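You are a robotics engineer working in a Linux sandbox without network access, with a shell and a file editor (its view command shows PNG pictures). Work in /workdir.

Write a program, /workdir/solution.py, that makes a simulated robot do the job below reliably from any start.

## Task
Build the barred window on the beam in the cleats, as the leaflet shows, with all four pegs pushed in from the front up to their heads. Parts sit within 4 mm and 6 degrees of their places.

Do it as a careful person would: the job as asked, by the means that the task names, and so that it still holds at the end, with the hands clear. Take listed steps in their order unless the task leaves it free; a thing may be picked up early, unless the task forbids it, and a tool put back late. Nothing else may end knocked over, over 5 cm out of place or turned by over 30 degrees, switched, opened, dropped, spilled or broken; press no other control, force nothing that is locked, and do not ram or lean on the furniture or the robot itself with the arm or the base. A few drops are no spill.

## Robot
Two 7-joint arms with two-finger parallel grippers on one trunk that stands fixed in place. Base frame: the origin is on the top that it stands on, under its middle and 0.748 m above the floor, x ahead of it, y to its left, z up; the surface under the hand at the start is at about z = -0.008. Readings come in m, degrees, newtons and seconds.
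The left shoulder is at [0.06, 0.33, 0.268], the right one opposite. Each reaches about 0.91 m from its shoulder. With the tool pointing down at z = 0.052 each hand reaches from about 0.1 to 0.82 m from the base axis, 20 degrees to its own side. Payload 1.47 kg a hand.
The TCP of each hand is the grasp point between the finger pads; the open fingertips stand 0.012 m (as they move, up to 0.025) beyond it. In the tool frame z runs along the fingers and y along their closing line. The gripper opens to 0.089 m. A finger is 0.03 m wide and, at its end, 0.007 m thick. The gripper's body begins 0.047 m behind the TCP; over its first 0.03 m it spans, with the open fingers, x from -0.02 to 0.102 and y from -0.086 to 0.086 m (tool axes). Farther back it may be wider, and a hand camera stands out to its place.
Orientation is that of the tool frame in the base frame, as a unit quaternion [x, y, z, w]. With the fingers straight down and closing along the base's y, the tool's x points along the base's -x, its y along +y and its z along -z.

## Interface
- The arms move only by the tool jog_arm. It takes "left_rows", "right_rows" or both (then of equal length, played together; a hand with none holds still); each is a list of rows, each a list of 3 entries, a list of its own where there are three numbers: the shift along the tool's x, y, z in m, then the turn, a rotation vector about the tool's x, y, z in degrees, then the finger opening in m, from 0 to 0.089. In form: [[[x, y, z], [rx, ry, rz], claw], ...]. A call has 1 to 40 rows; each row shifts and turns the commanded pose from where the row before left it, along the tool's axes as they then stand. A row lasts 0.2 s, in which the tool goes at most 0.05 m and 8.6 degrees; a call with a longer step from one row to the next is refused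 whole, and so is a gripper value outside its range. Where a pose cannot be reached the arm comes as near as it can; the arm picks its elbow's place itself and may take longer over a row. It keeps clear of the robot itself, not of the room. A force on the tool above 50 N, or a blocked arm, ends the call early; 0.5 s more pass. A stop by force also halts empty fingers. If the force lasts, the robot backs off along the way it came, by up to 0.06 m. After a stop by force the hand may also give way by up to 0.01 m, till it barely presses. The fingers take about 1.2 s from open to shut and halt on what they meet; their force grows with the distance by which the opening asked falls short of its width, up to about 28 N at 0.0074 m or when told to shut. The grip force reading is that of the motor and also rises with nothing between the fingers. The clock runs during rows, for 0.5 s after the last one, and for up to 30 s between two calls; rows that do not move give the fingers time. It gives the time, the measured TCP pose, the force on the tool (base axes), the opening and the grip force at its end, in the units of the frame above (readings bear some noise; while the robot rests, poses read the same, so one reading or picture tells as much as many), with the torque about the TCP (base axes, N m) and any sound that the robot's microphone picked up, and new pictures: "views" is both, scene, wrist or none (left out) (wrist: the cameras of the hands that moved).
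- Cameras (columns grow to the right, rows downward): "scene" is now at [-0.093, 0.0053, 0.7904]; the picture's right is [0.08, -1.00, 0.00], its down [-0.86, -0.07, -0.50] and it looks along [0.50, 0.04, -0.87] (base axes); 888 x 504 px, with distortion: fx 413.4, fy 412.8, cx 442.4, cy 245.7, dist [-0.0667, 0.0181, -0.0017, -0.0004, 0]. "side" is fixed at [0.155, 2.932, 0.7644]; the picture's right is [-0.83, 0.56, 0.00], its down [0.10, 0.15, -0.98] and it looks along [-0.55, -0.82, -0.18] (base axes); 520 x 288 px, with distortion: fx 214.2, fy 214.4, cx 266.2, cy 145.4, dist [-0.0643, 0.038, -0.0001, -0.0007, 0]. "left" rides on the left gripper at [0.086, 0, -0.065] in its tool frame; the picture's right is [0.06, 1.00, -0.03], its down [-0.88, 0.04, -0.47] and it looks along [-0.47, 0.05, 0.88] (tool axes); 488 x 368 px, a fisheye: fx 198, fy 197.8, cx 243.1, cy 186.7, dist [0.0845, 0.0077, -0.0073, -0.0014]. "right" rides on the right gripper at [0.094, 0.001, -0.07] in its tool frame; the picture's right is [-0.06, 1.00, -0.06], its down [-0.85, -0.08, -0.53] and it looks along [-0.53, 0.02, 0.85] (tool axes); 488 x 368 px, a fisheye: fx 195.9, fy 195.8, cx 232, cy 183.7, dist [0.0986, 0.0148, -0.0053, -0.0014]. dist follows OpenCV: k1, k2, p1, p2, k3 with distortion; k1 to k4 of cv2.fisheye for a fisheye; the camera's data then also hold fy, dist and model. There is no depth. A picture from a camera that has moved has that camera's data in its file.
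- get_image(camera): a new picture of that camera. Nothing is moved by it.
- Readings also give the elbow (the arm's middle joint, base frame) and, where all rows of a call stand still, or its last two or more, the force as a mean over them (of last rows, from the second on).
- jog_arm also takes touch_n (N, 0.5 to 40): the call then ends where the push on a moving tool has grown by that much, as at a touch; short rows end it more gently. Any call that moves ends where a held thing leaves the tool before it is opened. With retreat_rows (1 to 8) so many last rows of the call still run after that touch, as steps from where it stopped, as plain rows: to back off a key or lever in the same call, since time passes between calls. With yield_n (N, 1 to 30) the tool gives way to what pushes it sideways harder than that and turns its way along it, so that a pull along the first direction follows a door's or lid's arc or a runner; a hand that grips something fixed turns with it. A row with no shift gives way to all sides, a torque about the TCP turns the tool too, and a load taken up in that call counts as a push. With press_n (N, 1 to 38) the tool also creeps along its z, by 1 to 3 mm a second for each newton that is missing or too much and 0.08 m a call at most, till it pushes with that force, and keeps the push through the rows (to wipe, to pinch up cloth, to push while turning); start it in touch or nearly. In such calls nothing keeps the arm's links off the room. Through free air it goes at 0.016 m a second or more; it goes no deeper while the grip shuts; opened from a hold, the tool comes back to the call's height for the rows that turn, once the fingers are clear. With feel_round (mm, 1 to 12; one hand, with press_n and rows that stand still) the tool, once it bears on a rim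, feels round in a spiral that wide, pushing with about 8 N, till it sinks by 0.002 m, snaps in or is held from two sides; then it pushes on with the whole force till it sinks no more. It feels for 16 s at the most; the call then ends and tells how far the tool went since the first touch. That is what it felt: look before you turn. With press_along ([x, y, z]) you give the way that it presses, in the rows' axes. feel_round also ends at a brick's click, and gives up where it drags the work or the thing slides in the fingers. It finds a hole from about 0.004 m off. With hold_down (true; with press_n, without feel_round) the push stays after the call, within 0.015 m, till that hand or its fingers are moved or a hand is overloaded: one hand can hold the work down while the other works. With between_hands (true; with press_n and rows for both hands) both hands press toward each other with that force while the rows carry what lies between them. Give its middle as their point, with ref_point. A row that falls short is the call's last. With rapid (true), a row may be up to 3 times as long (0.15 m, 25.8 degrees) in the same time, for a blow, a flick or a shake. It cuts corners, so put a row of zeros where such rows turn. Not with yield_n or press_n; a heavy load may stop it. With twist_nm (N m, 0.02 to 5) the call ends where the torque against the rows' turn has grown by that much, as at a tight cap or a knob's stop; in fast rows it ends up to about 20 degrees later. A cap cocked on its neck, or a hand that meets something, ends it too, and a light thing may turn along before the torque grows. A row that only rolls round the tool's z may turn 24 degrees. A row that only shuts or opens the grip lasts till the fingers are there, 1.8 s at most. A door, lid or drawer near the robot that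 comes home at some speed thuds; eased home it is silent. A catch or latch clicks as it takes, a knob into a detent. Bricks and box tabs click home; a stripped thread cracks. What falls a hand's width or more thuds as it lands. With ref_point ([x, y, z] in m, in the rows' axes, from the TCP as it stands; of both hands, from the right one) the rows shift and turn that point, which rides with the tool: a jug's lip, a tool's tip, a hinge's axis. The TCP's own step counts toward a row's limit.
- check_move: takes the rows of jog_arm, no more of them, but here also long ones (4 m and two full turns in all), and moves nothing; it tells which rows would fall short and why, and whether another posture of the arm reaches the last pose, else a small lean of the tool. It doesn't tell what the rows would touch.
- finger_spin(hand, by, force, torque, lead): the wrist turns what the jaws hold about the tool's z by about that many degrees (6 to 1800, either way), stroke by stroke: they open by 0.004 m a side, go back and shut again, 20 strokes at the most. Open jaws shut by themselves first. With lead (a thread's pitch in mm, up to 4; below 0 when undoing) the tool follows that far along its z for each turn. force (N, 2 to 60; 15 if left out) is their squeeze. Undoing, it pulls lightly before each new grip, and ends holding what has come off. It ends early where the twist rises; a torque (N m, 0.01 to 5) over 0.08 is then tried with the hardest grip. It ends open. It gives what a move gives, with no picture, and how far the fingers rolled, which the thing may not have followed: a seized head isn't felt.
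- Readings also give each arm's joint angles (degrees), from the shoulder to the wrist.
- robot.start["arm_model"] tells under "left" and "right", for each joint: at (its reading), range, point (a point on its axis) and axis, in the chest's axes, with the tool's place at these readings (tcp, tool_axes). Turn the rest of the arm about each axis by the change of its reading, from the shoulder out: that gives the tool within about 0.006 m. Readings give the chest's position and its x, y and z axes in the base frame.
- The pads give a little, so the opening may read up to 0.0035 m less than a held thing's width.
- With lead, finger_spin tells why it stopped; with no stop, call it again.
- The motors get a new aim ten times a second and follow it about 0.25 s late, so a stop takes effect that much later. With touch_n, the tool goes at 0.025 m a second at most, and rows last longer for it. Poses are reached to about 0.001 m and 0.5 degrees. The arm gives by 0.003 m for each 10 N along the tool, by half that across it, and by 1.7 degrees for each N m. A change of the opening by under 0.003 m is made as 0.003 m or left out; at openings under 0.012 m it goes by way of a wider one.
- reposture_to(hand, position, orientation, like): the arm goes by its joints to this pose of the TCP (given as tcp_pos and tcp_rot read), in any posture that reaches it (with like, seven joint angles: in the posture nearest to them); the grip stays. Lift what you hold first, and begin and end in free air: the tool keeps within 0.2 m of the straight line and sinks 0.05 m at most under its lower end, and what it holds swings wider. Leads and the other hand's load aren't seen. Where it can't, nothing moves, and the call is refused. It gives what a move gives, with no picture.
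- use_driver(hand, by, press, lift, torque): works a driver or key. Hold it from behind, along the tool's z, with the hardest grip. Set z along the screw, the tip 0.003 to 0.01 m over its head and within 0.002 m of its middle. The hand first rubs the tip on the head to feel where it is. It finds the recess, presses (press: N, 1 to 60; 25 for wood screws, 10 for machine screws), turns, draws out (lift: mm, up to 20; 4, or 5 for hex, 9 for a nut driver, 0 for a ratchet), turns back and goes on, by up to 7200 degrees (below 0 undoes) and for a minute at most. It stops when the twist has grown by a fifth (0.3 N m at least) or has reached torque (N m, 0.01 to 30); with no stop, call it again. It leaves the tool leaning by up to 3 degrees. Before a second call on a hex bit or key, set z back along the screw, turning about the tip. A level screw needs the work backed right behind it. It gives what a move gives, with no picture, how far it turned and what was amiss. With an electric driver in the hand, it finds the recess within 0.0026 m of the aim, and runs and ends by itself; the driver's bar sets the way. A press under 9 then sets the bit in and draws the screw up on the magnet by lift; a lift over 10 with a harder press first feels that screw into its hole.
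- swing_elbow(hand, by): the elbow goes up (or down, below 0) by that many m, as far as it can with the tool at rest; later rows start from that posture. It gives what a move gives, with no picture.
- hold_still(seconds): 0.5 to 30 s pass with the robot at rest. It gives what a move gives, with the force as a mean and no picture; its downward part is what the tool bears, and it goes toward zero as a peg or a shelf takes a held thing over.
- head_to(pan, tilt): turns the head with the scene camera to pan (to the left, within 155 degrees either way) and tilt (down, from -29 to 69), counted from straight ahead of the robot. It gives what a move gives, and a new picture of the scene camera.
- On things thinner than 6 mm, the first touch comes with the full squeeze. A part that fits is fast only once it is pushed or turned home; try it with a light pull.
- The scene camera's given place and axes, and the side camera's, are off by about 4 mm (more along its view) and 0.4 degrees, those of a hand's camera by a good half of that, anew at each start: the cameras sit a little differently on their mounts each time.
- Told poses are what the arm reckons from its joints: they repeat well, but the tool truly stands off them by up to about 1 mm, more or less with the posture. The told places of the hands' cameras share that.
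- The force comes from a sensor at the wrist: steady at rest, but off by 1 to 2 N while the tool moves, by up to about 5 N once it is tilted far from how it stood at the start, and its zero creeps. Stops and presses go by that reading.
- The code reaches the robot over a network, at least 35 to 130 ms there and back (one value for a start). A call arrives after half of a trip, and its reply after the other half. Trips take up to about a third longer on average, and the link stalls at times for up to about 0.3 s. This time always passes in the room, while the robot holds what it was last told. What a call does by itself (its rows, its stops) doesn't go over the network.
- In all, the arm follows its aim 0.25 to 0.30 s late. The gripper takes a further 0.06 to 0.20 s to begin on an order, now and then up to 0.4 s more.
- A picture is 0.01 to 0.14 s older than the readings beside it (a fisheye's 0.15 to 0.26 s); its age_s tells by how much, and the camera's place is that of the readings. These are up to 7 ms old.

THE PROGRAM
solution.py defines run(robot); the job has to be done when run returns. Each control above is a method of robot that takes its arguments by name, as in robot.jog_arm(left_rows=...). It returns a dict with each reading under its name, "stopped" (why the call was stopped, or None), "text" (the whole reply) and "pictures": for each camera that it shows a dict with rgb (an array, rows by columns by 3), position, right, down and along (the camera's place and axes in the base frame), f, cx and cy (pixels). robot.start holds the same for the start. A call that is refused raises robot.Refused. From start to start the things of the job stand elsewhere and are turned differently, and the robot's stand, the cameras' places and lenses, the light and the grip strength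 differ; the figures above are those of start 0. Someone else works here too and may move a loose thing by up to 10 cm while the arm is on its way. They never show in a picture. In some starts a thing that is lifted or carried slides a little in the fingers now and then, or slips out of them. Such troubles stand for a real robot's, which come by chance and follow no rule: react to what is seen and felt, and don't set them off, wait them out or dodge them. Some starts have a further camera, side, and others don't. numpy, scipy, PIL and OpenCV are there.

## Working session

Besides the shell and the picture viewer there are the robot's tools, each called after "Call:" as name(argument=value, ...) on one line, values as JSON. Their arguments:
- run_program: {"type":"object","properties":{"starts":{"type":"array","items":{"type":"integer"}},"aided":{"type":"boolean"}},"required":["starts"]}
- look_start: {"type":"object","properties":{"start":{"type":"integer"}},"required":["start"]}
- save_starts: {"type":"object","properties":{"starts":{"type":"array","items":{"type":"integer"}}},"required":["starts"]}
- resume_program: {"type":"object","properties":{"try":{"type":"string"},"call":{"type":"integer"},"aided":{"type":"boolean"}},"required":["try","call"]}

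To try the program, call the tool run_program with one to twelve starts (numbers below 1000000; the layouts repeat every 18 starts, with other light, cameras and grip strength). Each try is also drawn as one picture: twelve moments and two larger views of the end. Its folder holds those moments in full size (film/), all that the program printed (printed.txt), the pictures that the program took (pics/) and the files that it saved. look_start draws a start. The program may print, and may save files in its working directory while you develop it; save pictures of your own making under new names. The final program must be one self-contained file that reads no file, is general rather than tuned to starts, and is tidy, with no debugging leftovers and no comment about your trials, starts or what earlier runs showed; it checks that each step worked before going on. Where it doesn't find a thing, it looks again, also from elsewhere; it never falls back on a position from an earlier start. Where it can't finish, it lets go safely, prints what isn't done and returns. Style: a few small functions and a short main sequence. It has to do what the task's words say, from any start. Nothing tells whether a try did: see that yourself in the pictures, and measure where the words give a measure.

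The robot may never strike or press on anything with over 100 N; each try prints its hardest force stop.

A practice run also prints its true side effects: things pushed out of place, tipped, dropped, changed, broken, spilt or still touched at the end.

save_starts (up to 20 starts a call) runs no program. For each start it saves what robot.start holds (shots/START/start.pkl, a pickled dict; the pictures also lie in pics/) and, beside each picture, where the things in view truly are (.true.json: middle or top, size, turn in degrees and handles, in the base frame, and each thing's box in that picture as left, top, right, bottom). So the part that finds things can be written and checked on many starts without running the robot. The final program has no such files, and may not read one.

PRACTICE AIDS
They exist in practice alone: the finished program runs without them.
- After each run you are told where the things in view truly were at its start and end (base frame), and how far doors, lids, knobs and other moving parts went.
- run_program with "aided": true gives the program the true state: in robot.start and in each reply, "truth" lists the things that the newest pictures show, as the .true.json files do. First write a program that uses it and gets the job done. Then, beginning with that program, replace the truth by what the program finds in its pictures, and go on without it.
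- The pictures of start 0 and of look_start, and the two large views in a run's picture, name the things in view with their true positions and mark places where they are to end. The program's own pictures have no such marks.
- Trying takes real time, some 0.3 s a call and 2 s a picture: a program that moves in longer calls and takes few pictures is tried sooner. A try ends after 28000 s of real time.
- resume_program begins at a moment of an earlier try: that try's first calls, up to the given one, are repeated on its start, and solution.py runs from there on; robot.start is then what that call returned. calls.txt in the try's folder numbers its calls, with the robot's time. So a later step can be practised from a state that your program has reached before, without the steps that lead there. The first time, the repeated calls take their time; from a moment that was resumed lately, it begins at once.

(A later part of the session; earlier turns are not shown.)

Call:
run_program(starts=[12], aided=true)

```text
start 12: the program ran to its end; ended at 42 s after 27 calls; force stops 0; side effects: none; picture: runs/003_start12/film.png
truly, at the start (base frame, m): teak window post middle [0.423, -0.196, 0.102], turned -6.0 degrees; teak window post middle [0.561, -0.289, 0.017], turned 109.0 degrees; grey window bar middle [0.185, 0.395, 0.097], turned 31.0 degrees; grey window bar middle [0.247, 0.409, 0.097], turned 9.0 degrees; grey window bar middle [0.309, 0.422, 0.097], turned -34.0 degrees; grey window bar middle [0.199, 0.329, 0.097], turned 77.0 degrees; grey window bar middle [0.261, 0.342, 0.097], turned 57.0 degrees; grey window bar middle [0.323, 0.355, 0.097], turned -174.0 degrees; black bar collar middle [0.294, -0.26, 0.021], turned -47.0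 degrees; black bar collar middle [0.26, -0.103, 0.021], turned 91.0 degrees; black tie strap middle [0.451, 0.22, 0.016], turned 108.0 degrees; black bar collar middle [0.16, -0.373, 0.012], turned 17.0 degrees; black bar collar middle [0.406, -0.361, 0.021], turned 139.0 degrees; black tie strap middle [0.515, -0.066, 0.016], turned -75.0 degrees; teak top beam middle [0.424, 0.051, 0.019], turned 100.0 degrees; bamboo peg middle [0.222, 0.118, 0.007], turned -83.0 degrees
truly, at the end (base frame, m): teak window post middle [0.423, -0.196, 0.102], turned -6.0 degrees; teak window post middle [0.561, -0.289, 0.017], turned 109.0 degrees; grey window bar middle [0.185, 0.395, 0.097], turned 31.0 degrees; grey window bar middle [0.247, 0.409, 0.097], turned 9.0 degrees; grey window bar middle [0.309, 0.422, 0.097], turned -34.0 degrees; grey window bar middle [0.199, 0.329, 0.097], turned 77.0 degrees; grey window bar middle [0.261, 0.342, 0.097], turned 57.0 degrees; grey window bar middle [0.323, 0.355, 0.097], turned -174.0 degrees; black bar collar middle [0.294, -0.26, 0.021], turned -47.0 degrees; black bar collar middle [0.26, -0.103, 0.021], turned 91.0 degrees; black tie strap middle [0.451, 0.22, 0.016], turned 108.0 degrees; black bar collar middle [0.16, -0.373, 0.012], turned 17.0 degrees; black bar collar middle [0.407, -0.361, 0.021], turned 140.0 degrees; black tie strap middle [0.515, -0.066, 0.016], turned -75.0 degrees; teak top beam middle [0.424, 0.051, 0.019], turned 100.0 degrees; bamboo peg middle [0.222, 0.118, 0.007], turned -83.0 degrees
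 end (1 is at the shoulder); short by 0.247 m and 0.0 degrees; no clear posture reaches the last pose from here)', 'truth': [{'name': 'teak window post', 'centre': [0.423, -0.196, 0.102], 'size': [0.035, 0.049, 0.205], 'yaw': -6.0, 'tilt': 0, 'foot_top_z': [0.0, 0.204]}, {'name': 'teak window post', 'centre': [0.561, -0.289, 0.017], 'size': [0.035, 0.049, 0.205], 'yaw': 109.0, 'tilt': 90, 'foot_top_z': [0.0, 0.035]}, {'name': 'grey window bar', 'centre': [0.185, 0.395, 0.097], 'size': [0.012, 0.012, 0.187], 'yaw': 31.0, 'tilt': 0, 'foot_top_z': [0.003, 0.191]}, {'name': 'grey window bar', 'centre': [0.247, 0.409, 0.097], 'size': [0.012, 0.012, 0.187], 'yaw': 9.0, 'tilt': 0, 'foot_top_z': [0.003, 0.191]}, {'name': 'grey window bar', 'centre': [0.309, 0.422, 0.097], 'size': [0.012, 0.012, 0.187], 'yaw': -34.0, 'tilt': 0, 'foot_top_z': [0.003, 0.191]}, {'name': 'grey window bar', 'centre': [0.199, 0.329, 0.097], 'size': [0.012, 0.012, 0.187], 'yaw': 77.0, 'tilt': 0, 'foot_top_z': [0.003, 0.191]}, {'name': 'grey window bar', 'centre': [0.261, 0.342, 0.097], 'size': [0.012, 0.012, 0.187], 'yaw': 57.0, 'tilt': 0, 'foot_top_z': [0.003, 0.191]}, {'name': 'grey window bar', 'centre': [0.323, 0.355, 0.097], 'size': [0.012, 0.012, 0.187], 'yaw': -174.0, 'tilt': 0, 'foot_top_z': [0.003, 0.191]}, {'name': 'black bar collar', 'centre': [0.294, -0.26, 0.021], 'size': [0.02, 0.02, 0.043], 'yaw': -47.0, 'tilt': 0, 'foot_top_z': [0.0, 0.042]}, {'name': 'black bar collar', 'centre': [0.26, -0.103, 0.021], 'size': [0.02, 0.02, 0.043], 'yaw': 91.0, 'tilt': 0, 'foot_top_z': [0.0, 0.042]}, {'name': 'black tie strap', 'centre': [0.451, 0.22, 0.016], 'size': [0.25, 0.024, 0.006], 'yaw': 108.0, 'tilt': 0, 'foot_top_z': [0.013, 0.019]}, {'name': 'black bar collar', 'centre': [0.16, -0.373, 0.012],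 'size': [0.02, 0.02, 0.043], 'yaw': 17.0, 'tilt': 0, 'foot_top_z': [-0.009, 0.034]}, {'name': 'black bar collar', 'centre': [0.407, -0.361, 0.021], 'size': [0.02, 0.02, 0.043], 'yaw': 140.0, 'tilt': 0, 'foot_top_z': [0.0, 0.042]}, {'name': 'black tie strap', 'centre': [0.515, -0.066, 0.016], 'size': [0.25, 0.024, 0.006], 'yaw': -75.0, 'tilt': 0, 'foot_top_z': [0.013, 0.019]}, {'name': 'teak top beam', 'centre': [0.424, 0.051, 0.019], 'size': [0.4, 0.049, 0.039], 'yaw': 100.0, 'tilt': 0, 'foot_top_z': [0.0, 0.039]}, {'name': 'bamboo peg', 'centre': [0.222, 0.118, 0.007], 'size': [0.016, 0.062, 0.016], 'yaw': -83.0, 'tilt': 0, 'foot_top_z': [0.0, 0.015]}], 'pictures': {}}
34.807623863220215
```

```bash
cd /workdir; ls runs/003_start12 runs/003_start12/pics; cut -c1-400 runs/003_start12/printed.txt; cat runs/003_start12/calls.txt | cut -c1-200 | head
```

```text
runs/003_start12:
calls.txt
film
film.png
pics
printed.txt
solution.py

runs/003_start12/pics:
000_left.json
000_left.png
000_right.json
000_right.png
000_scene.json
000_scene.png
000_side.json
000_side.png
001_left.json
001_left.png
002_left.json
002_left.png
003_left.json
003_left.png
004_left.json
004_left.png
006_left.json
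006_left.png
008_left.json
008_left.png
010_left.json
010_left.png
011_left.json
011_left.png
012_left.json
012_left.png
015_left.json
015_left.png
017_left.json
017_left.png
019_left.json
019_left.png
021_right.json
021_right.png
022_right.json
022_right.png
024_right.json
024_right.png
026_right.json
026_right.png
029_right.json
029_right.png
029_scene.json
029_scene.png
/workdir/runs/003_start12 2 3.13.15 (main, Aug  5 2026, 12:25:43) [GCC 15.3.0]
left go [0.4  0.08 0.33] err [-0.1  0.3  0. ] F [0.1 0.  0.1] q [55.7, -12.0, -17.3, 112.3, -3.6, 78.9, -128.6] None 1.2
time_s: 1.2
left_tcp_pos: [0.3999, 0.0803, 0.33]
left_tcp_rot: [-0.104, 0.995, -0.002, 0.002]
left_wrist_force: [0.1, 0.0, 0.1]
left_wrist_torque: [0.0, 0.02, -0.01]
left_opening: 0.089
left_gripper_force: 0.1
left_joint angles: [55.7, -12.0, -17.3, 112.3, -3.6, 78.9, -128.6]
left_elbow: [0.0658, 0.3489, 0.5649]
right_tcp_pos: [0.4082, -0.2881, 0.3596]
right_tcp_rot: [0.0, 1.0, 0.0, 0.0]
right_wrist_force: [0.0, 0.0, 0.1]
right_wrist_torque: [0.01, 0.0, 0.0]
right_opening: 0.089
right_gripper_force: 0.1
right_joint angles: [81.1, -45.6, -46.9, 116.5, -31.8, 97.2, -140.1]
right_elbow: [0.069, -0.518, 0.4992]
left joints allow a turn about the tool's z of: [50.0, -310.0]
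chest position: [-0.0, 0.0003, 0.268]
chest axes: [[1.0, 0.0, 0.0], [0.0, 1.0, 0.0], [0.0, 0.0, 1.0]]
head pan, tilt: [9.4, 63.3] 1.0989470481872559
left go [0.6389 0.1827 0.2839] err [ 0.3314 -0.0139 -0.3581] F [ 0.2 -0.2  0.1] q [41.0, 17.8, -30.9, 90.7, 8.3, 64.0, -156.0] None 3.2
left go [0.6721 0.0262 0.2839] err [ 0.6655  0.6898 -0.0581] F [ 0.1 -0.2  0.4] q [40.9, 39.2, -23.4, 57.7, 10.9, 75.7, -143.2] None 4.6
left go [0.6232 0.0158 0.1839] err [-1.4271 -0.7147 -0.1581] F [0.2 0.2 0. ] q [50.0, 31.1, -24.8, 87.7, 10.0, 54.3, -140.8] None 5.8
left go [0.59   0.1723 0.1839] err [ 0.1387 -0.4183  0.1419] F [ 0.2 -0.2  0. ] q [46.2, 13.3, -30.7, 113.0, 6.5, 45.8, -152.3] None 8.0
left go [0.313  0.1572 0.239 ] err [ 0.2285 -1.2592 -0.8   ] F [0.3 0.1 0.3] q [54.2, -34.8, -16.7, 145.2, -10.3, 68.5, -123.6] None 10.1
left go [0.3467 0.1615 0.0837] err [-1.6082  1.5931  0.6102] F [-0.3  0.3 -0.2] q [55.0, 12.8, -38.0, 131.1, 27.1, 72.5, -164.4] None 12.5
left go [0.2893 0.1726 0.079 ] err [ 1.5497 -0.3639 -0.9   ] F [ 0.3 -0.2  0. ] q [55.8, -22.9, -24.9, 165.7, -15.8, 36.4, -122.8] None 14.9
left go [0.34  0.03  0.079] err [-0.5 -0.2 -0.7] F [0.1 0.1 0.1] q [67.0, 4.1, -19.9, 140.0, 2.3, 36.7, -122.8] None 16.3
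left go [0.3675 0.1892 0.079 ] err [-0.5021  1.1032 -0.2   ] F [ 0.  -0.6  0.2] q [52.9, -10.7, -29.8, 155.2, -9.2, 34.1, -136.8] None 17.7
left go [0.222 0.118 0.08 ] err [ 0.5 -0.2  0.8] F [0.2 0.1 0.2] q [63.4, -25.1, -12.6, 167.8, -9.1, 37.3, -108.7] None 19.3
left go [0.222 0.118 0.035] err [-0.5 -1.1 -0.5] F [ 0.2 -0.1  0. ] q [64.6, -13.4, -14.1, 169.8, -7.9, 23.3, -109.7] None 20.3
left go [0.222 0.118 0.25 ] err [ 0.5  1.3 -0.6] F [ 0.3  0.1 -0.2] q [63.4, -43.6, -8.8, 149.3, -6.2, 73.7, -109.2] None 21.9
left go [0.323 0.355 0.25 ] err [ 0.6 -0.9  1.8] F [ 0.1  0.  -0.1] q [46.9, -56.9, -37.0, 146.8, -30.5, 85.0, -140.4] None 23.9
left go [0.323 0.355 0.205] err [ 0.3 -0.5  0.1] F [0.2 0.  0.2] q [45.4, -56.6, -41.4, 153.4, -34.5, 78.0, -140.0] None 24.9
left go [0.323 0.355 0.3  ] err [-0.2  0.  -0.2] F [ 0.1 -0.1 -0.2] q [48.2, -56.3, -33.5, 139.4, -27.5, 91.6, -141.2] None 26.1
right go [ 0.423 -0.196  0.23 ] err [-0.4  0.  -0.4] F [-0.1  0.3 -0.4] q [91.7, -36.2, -60.3, 130.9, -32.7, 72.5, -132.0] None 27.5
right go [ 0.56 -0.29  0.25] err [ 0.7 -0.6  0.5] F [0.2 0.2 0.2] q [111.8, -33.0, -91.3, 105.1, -33.9, 76.5, -151.0] None 28.9
right go [ 0.56 -0.33  0.07] err [-0.3  0.4 -0.1] F [0.  0.  0.1] q [117.4, -44.5, -110.5, 117.8, -51.8, 56.4, -145.4] None 30.7
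right go [ 0.406 -0.361  0.1  ] err [-0.1  0.6  0.8] F [0.2 0.3 0.2] q [69.5, -38.5, -75.1, 148.6, -48.2, 54.4, -148.5] None 32.1
right go [ 0.406 -0.361  0.04 ] err [-0.7 -0.1  0.2] F [0.1 0.2 0. ] q [82.5, -32.7, -93.7, 149.9, -54.1, 42.2, -145.8] None 33.1
grip 0.0 0.0192 28.0 [-0.2 -0.4  0.4]
time_s: 35.1
left_tcp_pos: [0.3225, 0.3553, 0.2997]
left_tcp_rot: [-0.102, 0.995, 0.0, 0.002]
left_wrist_force: [0.0, 0.0, 0.0]
left_mean force: [0.08, -0.09, 0.0]
left_wrist_torque: [0.0, 0.0, 0.0]
left_opening: 0.089
left_gripper_force: 0.0
left_joint angles: [48.1, -56.3, -33.5, 139.4, -27.4, 91.6, -141.3]
left_elbow: [-0.065, 0.5129, 0.4669]
right_tcp_pos: [0.4059, -0.3606, 0.0404]
right_tcp_rot: [0.001, 1.0, 0.001, -0.003]
right_wrist_force: [-0.2, -0.4, 0.4]
right_mean force: [-0.08, -0.14, 0.2]
right_wrist_torque: [-0.01, -0.01, 0.0]
right_opening: 0.0192
right_gripper_force: 28.0
right_joint angles: [82.6, -33.0, -93.9, 149.8, -54.0, 42.2, -146.1]
right_elbow: [0.0908, -0.4978, 0.5119]
right joints allow a turn about the tool's z of: [360.0, -40.0]
chest position: [-0.0, 0.0003, 0.268]
chest axes: [[1.0, 0.0, 0.0], [0.0, 1.0, 0.0], [0.0, 0.0, 1.0]]
head pan, tilt: [9.4, 63.3]
right go [ 0.406 -0.361  0.1  ] err [-0.8 -0.1  0.5] F [-0.1  0.1 -0.4] q [69.0, -38.3, -75.1, 148.8, -47.7, 53.9, -149.2] None 36.1
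right go [ 0.406 -0.361  0.03 ] err [ 0.7 -0.6 10.1] F [-0.2 -0.2  0.2] q [82.6, -32.8, -94.1, 149.8, -54.1, 41.8, -146.6] stopped in row 2 (right hand): the force on the tool changed by as much as was asked; the commanded pose now lies on the row's line, as far along as the tool got 39.5
time_s: 39.5
left_tcp_pos: [0.3225, 0.3553, 0.2997]
left_tcp_rot: [-0.102, 0.995, 0.0, 0.002]
left_wrist_force: [0.1, 0.0, -0.1]
left_wrist_torque: [0.0, 0.02, -0.01]
left_opening: 0.089
left_gripper_force: 0.0
left_joint angles: [48.1, -56.3, -33.5, 139.4, -27.4, 91.6, -141.3]
left_elbow: [-0.065, 0.5129, 0.4669]
right_tcp_pos: [0.4067, -0.3616, 0.0401]
right_tcp_rot: [-0.003, 1.0, 0.0, -0.001]
right_wrist_force: [-0.2, -0.2, 0.2]
right_wrist_torque: [-0.03, 0.01, 0.0]
right_opening: 0.0192
right_gripper_force: 27.9
right_joint angles: [82.6, -32.8, -94.1, 149.8, -54.1, 41.8, -146.6]
right_elbow: [0.091, -0.4972, 0.5121]
right joints allow a turn about the tool's z of: [360.0, -40.0]
chest position: [-0.0, 0.0003, 0.268]
chest axes: [[1.0, 0.0, 0.0], [0.0, 1.0, 0.0], [0.0, 0.0, 1.0]]
head pan, tilt: [9.4, 63.3]
stopped in row 2 (right hand): the force on the tool changed by as much as was asked; the commanded pose now lies on the row's line, as far along as the tool got
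grip 0.05 0.0496 0.1 [0.2 0.  0.2]
right go [ 0.406 -0.361  0.2  ] err [-0.7  1.5  0.6] F [-0.2  0.3  0. ] q [61.9, -45.1, -57.1, 141.2, -38.9, 71.7, -151.4] None 42.3
{'stopped': None, 'text': 'right hand would fall short: row 1 (row 1: joint 7 at its end (1 is at the shoulder); short by 0.247 m and 0.0 degrees; no clear posture reaches the last pose from here)', 'right hand would fall short': 'row 1 (row 1: joint 7 at its end (1 is at the shoulder); short by 0.247 m and 0.0 degrees; no clear posture reaches the last pose from here)', 'truth': [{'name': 'teak w
34.807623863220215
1 1.2 s jog_arm
2 3.2 s jog_arm
3 4.6 s jog_arm
4 5.8 s jog_arm
5 8.0 s jog_arm
6 10.1 s jog_arm
7 12.5 s jog_arm
8 14.9 s jog_arm
9 16.3 s jog_arm
10 17.7 s jog_arm
```

```bash
cd /workdir; cat > dev/mont.py <<'E'
import sys,cv2,numpy as np,glob,os
# mont.py out scale cols files...
out,sc,cols=sys.argv[1],float(sys.argv[2]),int(sys.argv[3])
ims=[]
for f in sys.argv[4:]:
    im=cv2.imread(f)
    if ('left' in os.path.basename(f) or 'right' in os.path.basename(f)) and not os.environ.get('NOROT'): im=cv2.rotate(im,cv2.ROTATE_180)
    im=cv2.resize(im,None,fx=sc,fy=sc,interpolation=cv2.INTER_CUBIC if sc>=1 else cv2.INTER_AREA)
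    g=float(os.environ.get('G',1))
    if g!=1: im=(255*(im/255.)**g).astype(np.uint8)
    cv2.putText(im,os.path.basename(f)[:-4],(5,18),0,0.6,(0,255,255),2)
    ims.append(im)
h=max(i.shape[0] for i in ims); w=max(i.shape[1] for i in ims)
ims=[cv2.copyMakeBorder(i,0,h-i.shape[0],0,w-i.shape[1],0) for i in ims]
while len(ims)%cols: ims.append(ims[0]*0)
cv2.imwrite(out,np.vstack([np.hstack(ims[i:i+cols]) for i in range(0,len(ims),cols)]))
E
P=runs/003_start12/pics; python3 dev/mont.py tmp/a.png 2 2 $P/00[2346]_left.png; python3 dev/mont.py tmp/b.png 2 2 $P/008_left.png $P/01[025]_left.png;  python3 dev/mont.py tmp/c.png 1.4 3 $P/019_left.png $P/02*_right.png
```

```text
(no output)
```

View /workdir/tmp/a.png

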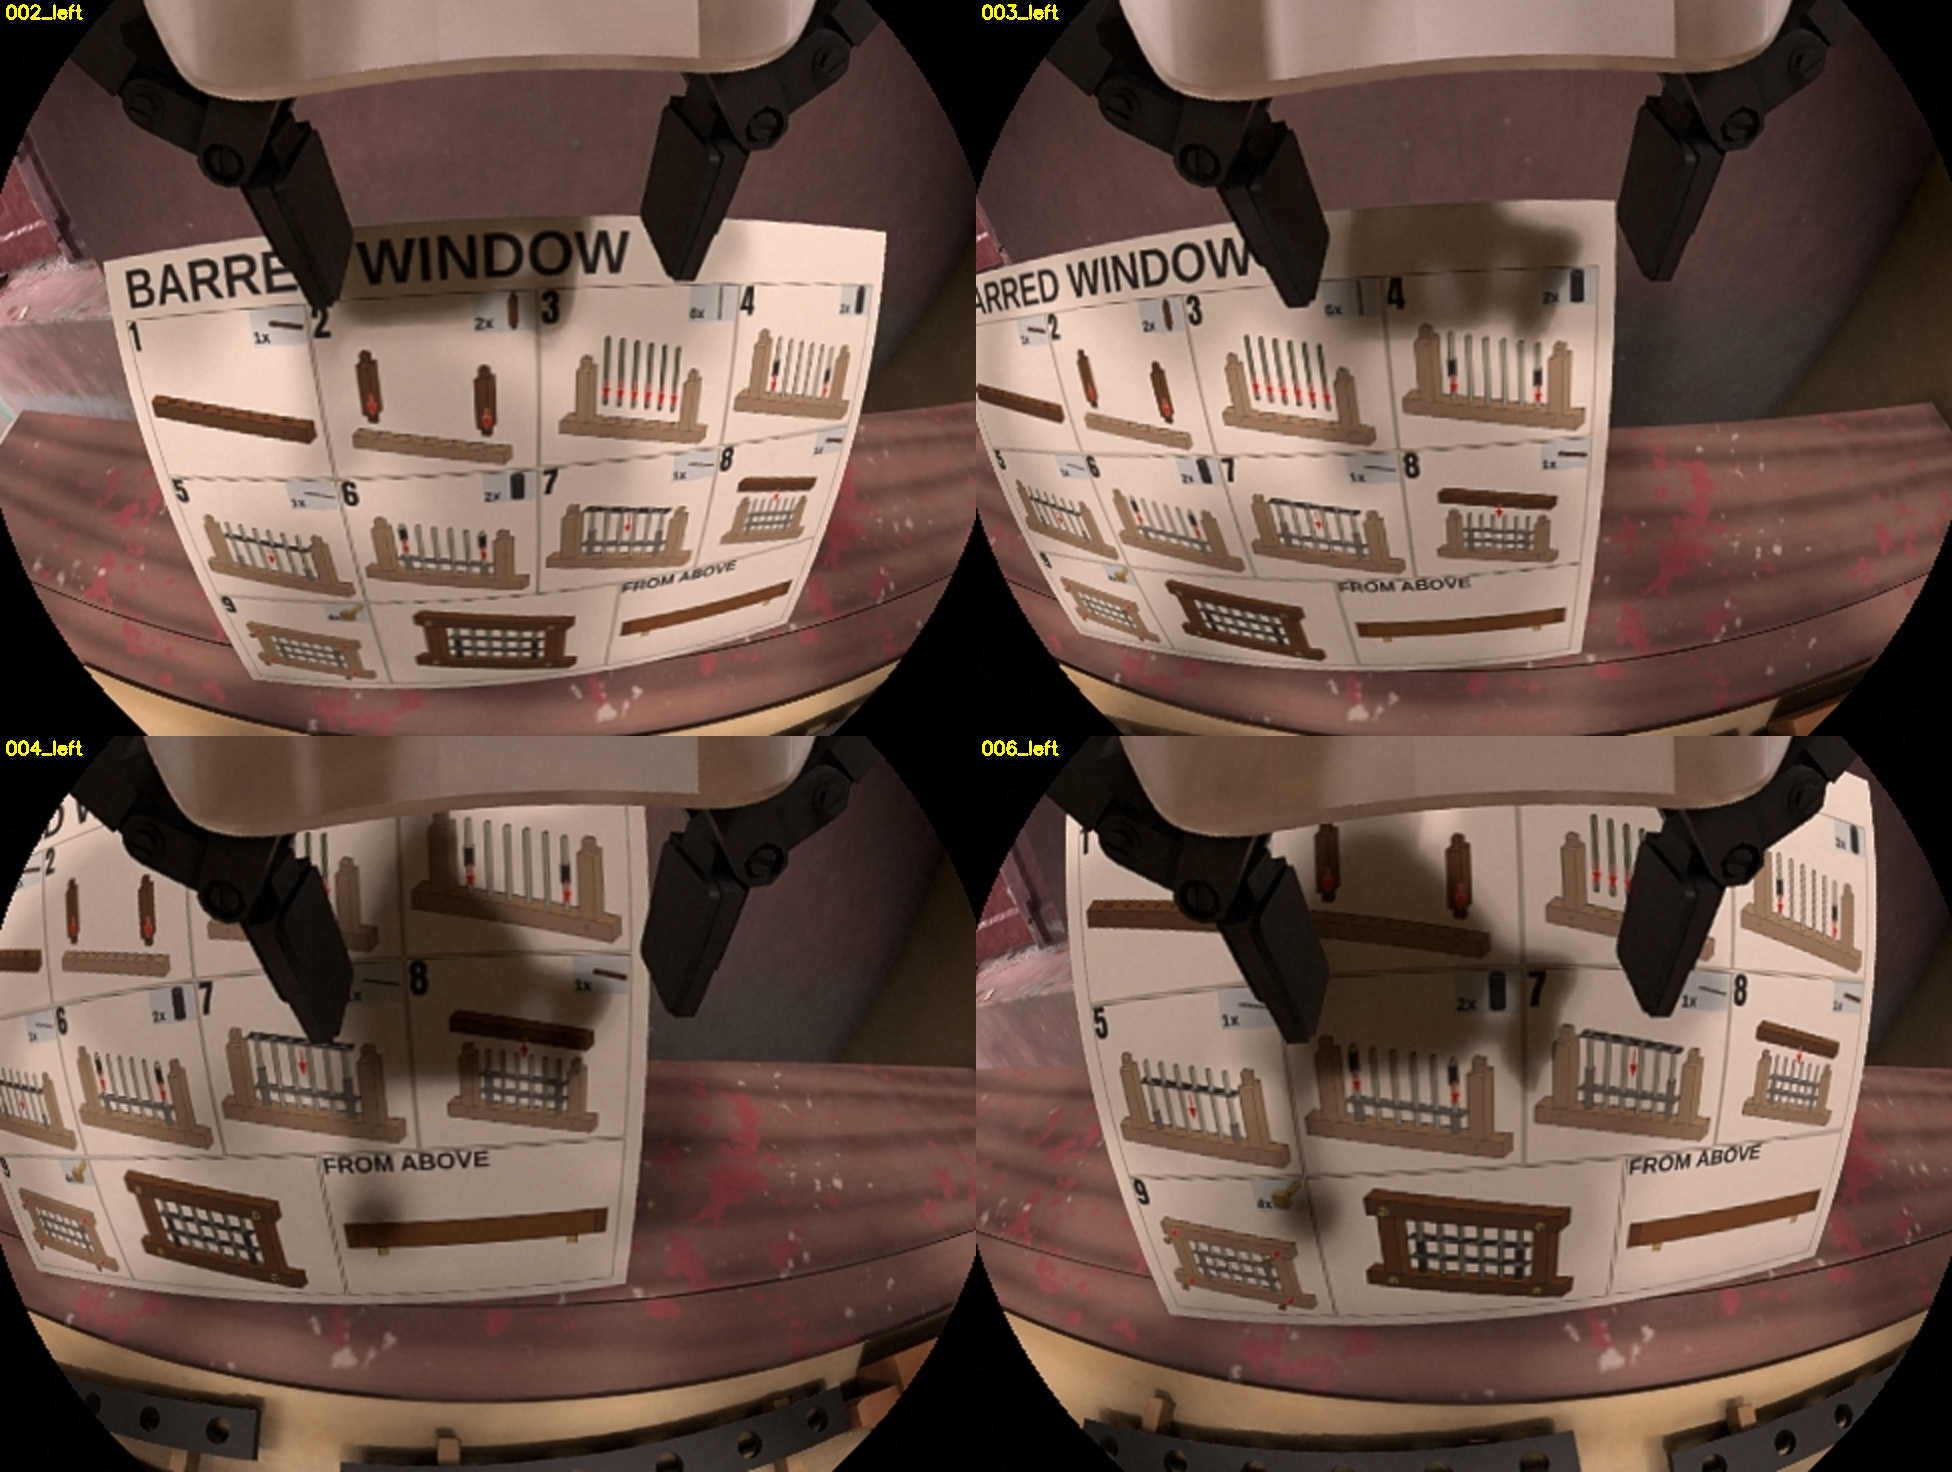

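View /workdir/tmp/b.png

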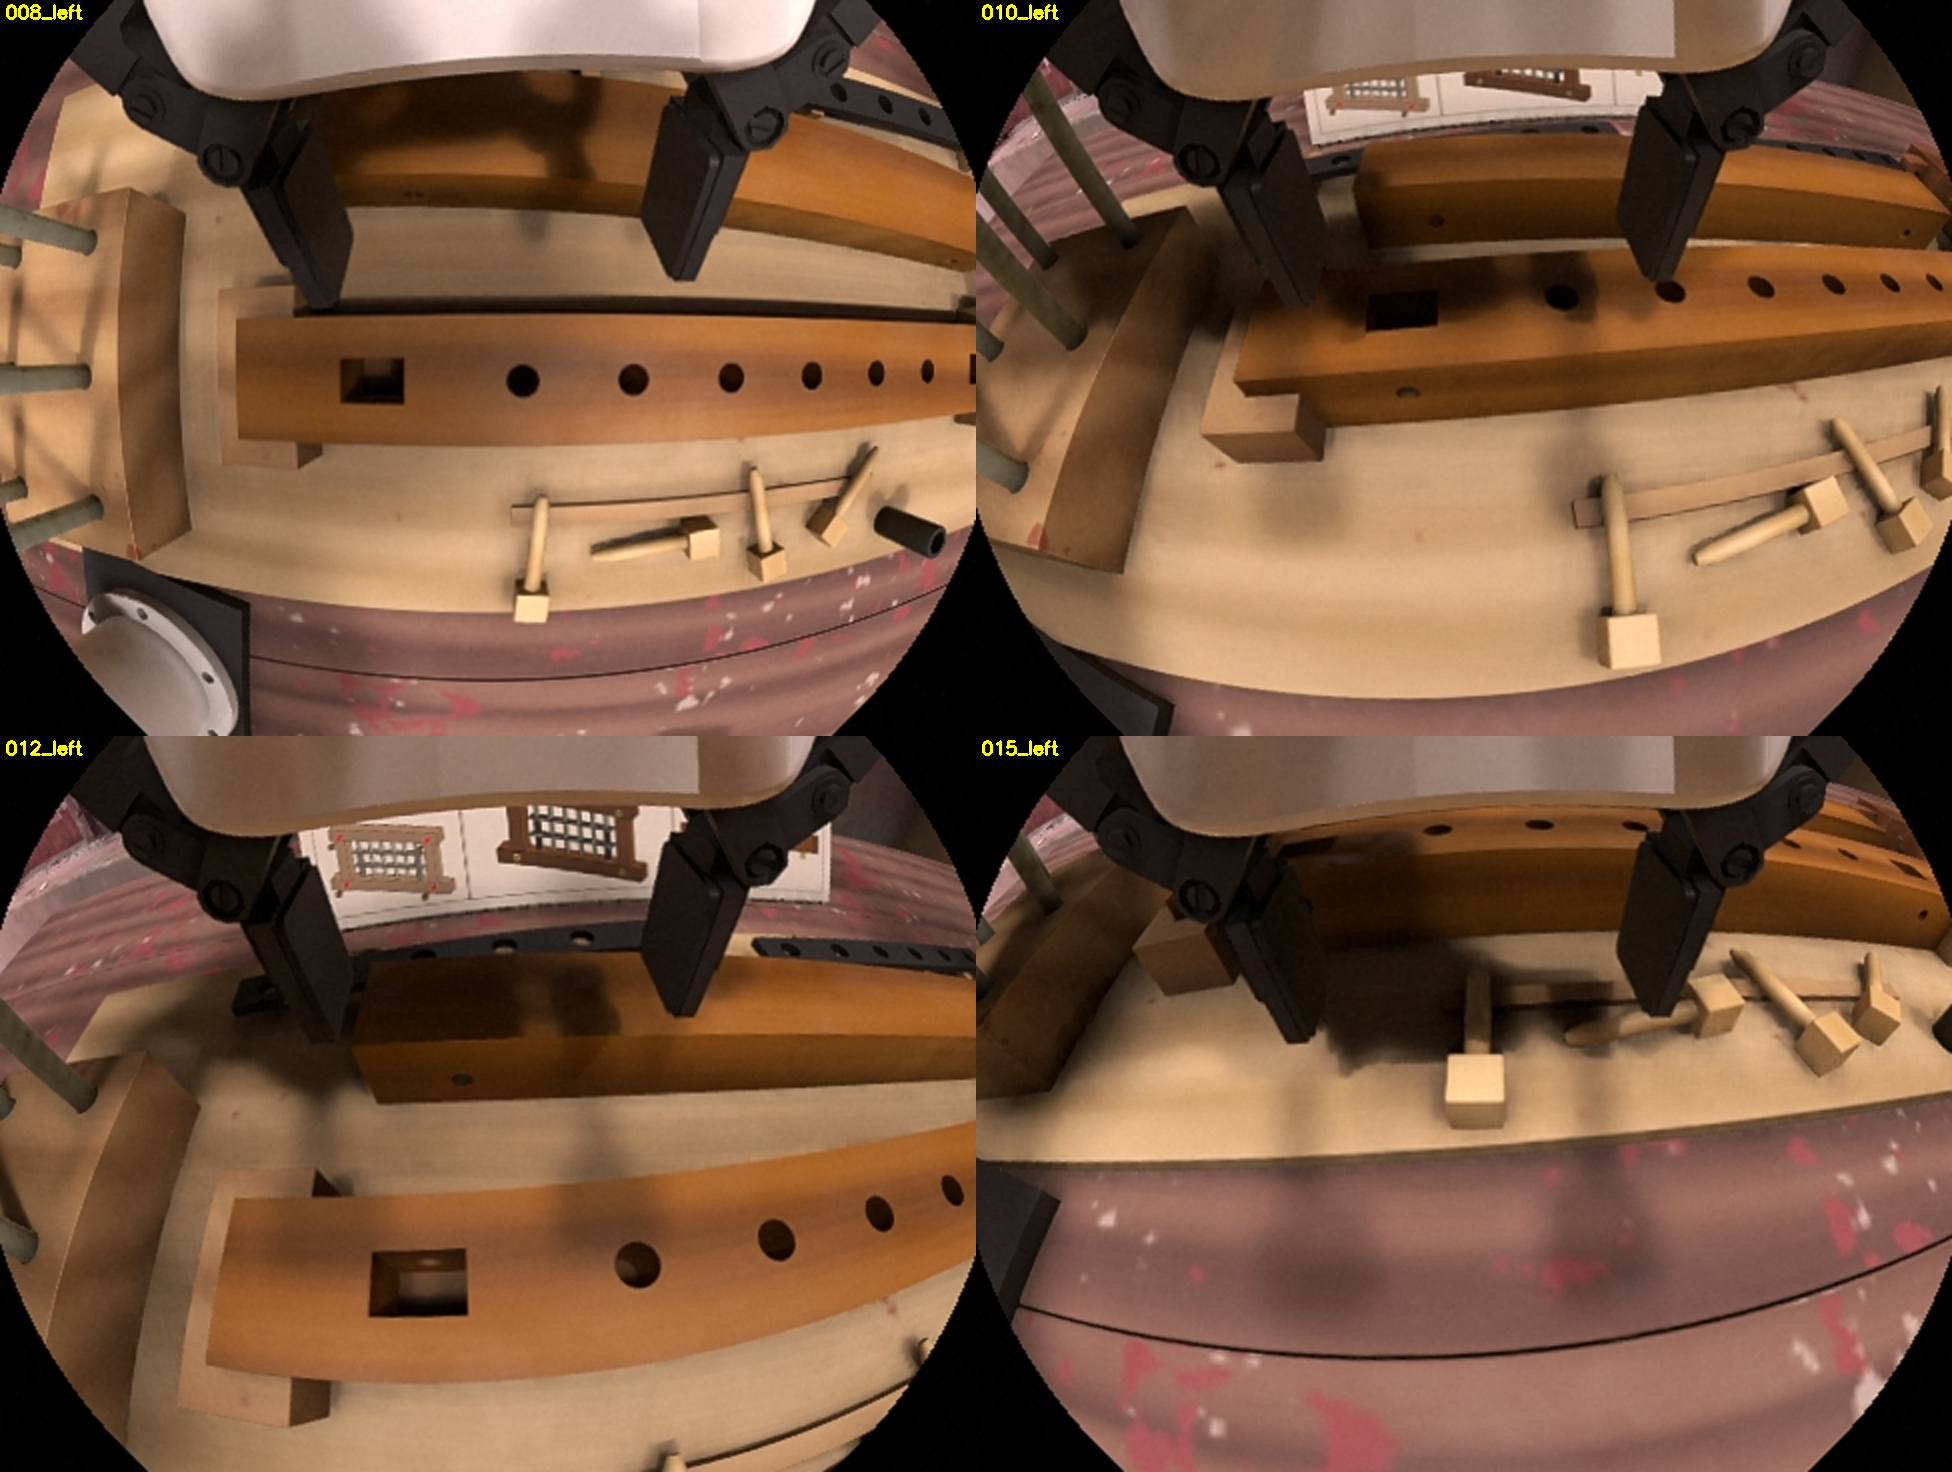

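View /workdir/tmp/c.png

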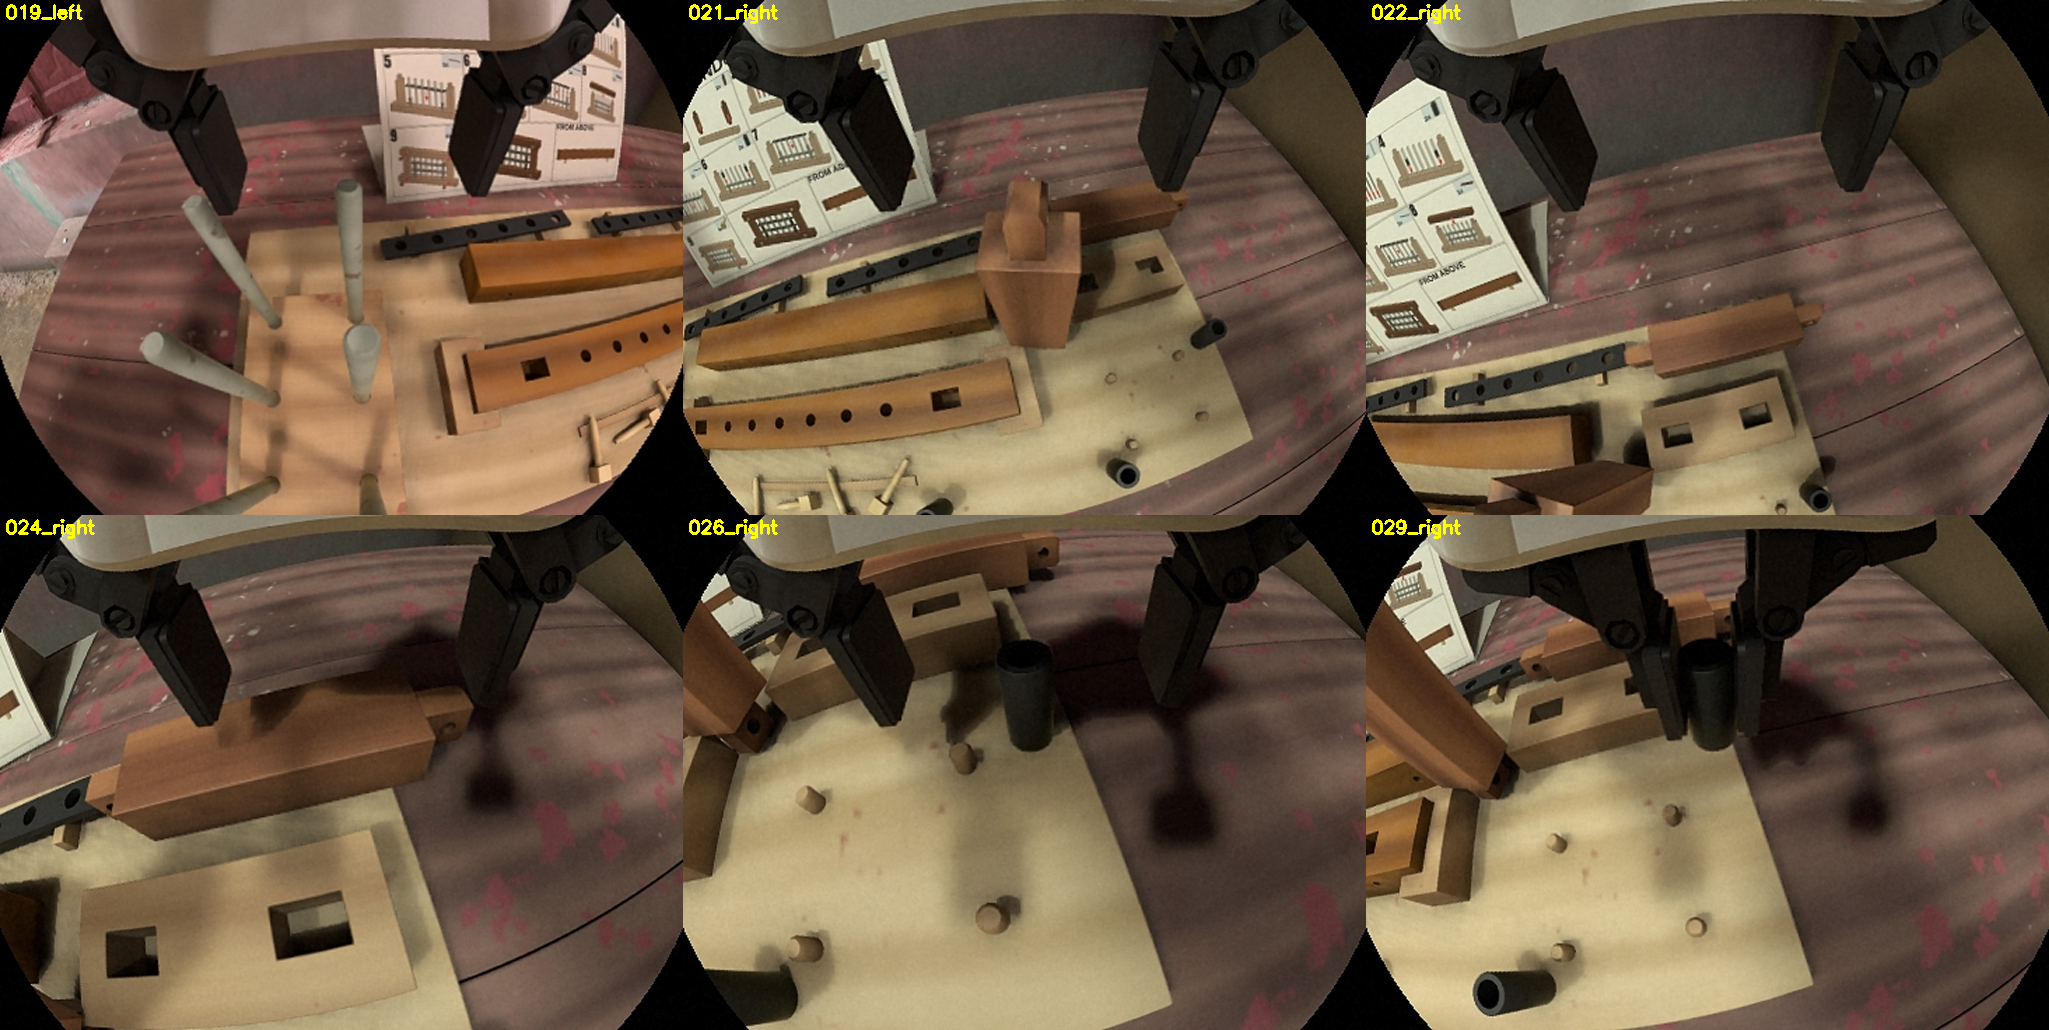

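Call:
save_starts(starts=[18,19,20,21,22,23,24,25,26,27,28,29,30,31,32,33,34,35,48,66])

```text
shots/18: start.pkl, pics/000_scene.true.json, pics/000_right.true.json, pics/000_left.true.json, pics/000_side.true.json
shots/19: start.pkl, pics/000_scene.true.json, pics/000_right.true.json, pics/000_left.true.json, pics/000_side.true.json
shots/20: start.pkl, pics/000_scene.true.json, pics/000_right.true.json, pics/000_left.true.json, pics/000_side.true.json
shots/21: start.pkl, pics/000_scene.true.json, pics/000_right.true.json, pics/000_left.true.json, pics/000_side.true.json
shots/22: start.pkl, pics/000_scene.true.json, pics/000_right.true.json, pics/000_left.true.json, pics/000_side.true.json
shots/23: start.pkl, pics/000_scene.true.json, pics/000_right.true.json, pics/000_left.true.json, pics/000_side.true.json
shots/24: start.pkl, pics/000_scene.true.json, pics/000_right.true.json, pics/000_left.true.json, pics/000_side.true.json
shots/25: start.pkl, pics/000_scene.true.json, pics/000_right.true.json, pics/000_left.true.json, pics/000_side.true.json
shots/26: start.pkl, pics/000_scene.true.json, pics/000_right.true.json, pics/000_left.true.json, pics/000_side.true.json
shots/27: start.pkl, pics/000_scene.true.json, pics/000_right.true.json, pics/000_left.true.json, pics/000_side.true.json
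shots/28: start.pkl, pics/000_scene.true.json, pics/000_right.true.json, pics/000_left.true.json, pics/000_side.true.json
shots/29: start.pkl, pics/000_scene.true.json, pics/000_right.true.json, pics/000_left.true.json, pics/000_side.true.json
shots/30: start.pkl, pics/000_scene.true.json, pics/000_right.true.json, pics/000_left.true.json, pics/000_side.true.json
shots/31: start.pkl, pics/000_scene.true.json, pics/000_right.true.json, pics/000_left.true.json, pics/000_side.true.json
shots/32: start.pkl, pics/000_scene.true.json, pics/000_right.true.json, pics/000_left.true.json, pics/000_side.true.json
shots/33: start.pkl, pics/000_scene.true.json, pics/000_right.true.json, pics/000_left.true.json, pics/000_side.true.json
shots/34: start.pkl, pics/000_scene.true.json, pics/000_right.true.json, pics/000_left.true.json, pics/000_side.true.json
shots/35: start.pkl, pics/000_scene.true.json, pics/000_right.true.json, pics/000_left.true.json, pics/000_side.true.json
shots/48: start.pkl, pics/000_scene.true.json, pics/000_right.true.json, pics/000_left.true.json, pics/000_side.true.json
shots/66: start.pkl, pics/000_scene.true.json, pics/000_right.true.json, pics/000_left.true.json, pics/000_side.true.json
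```

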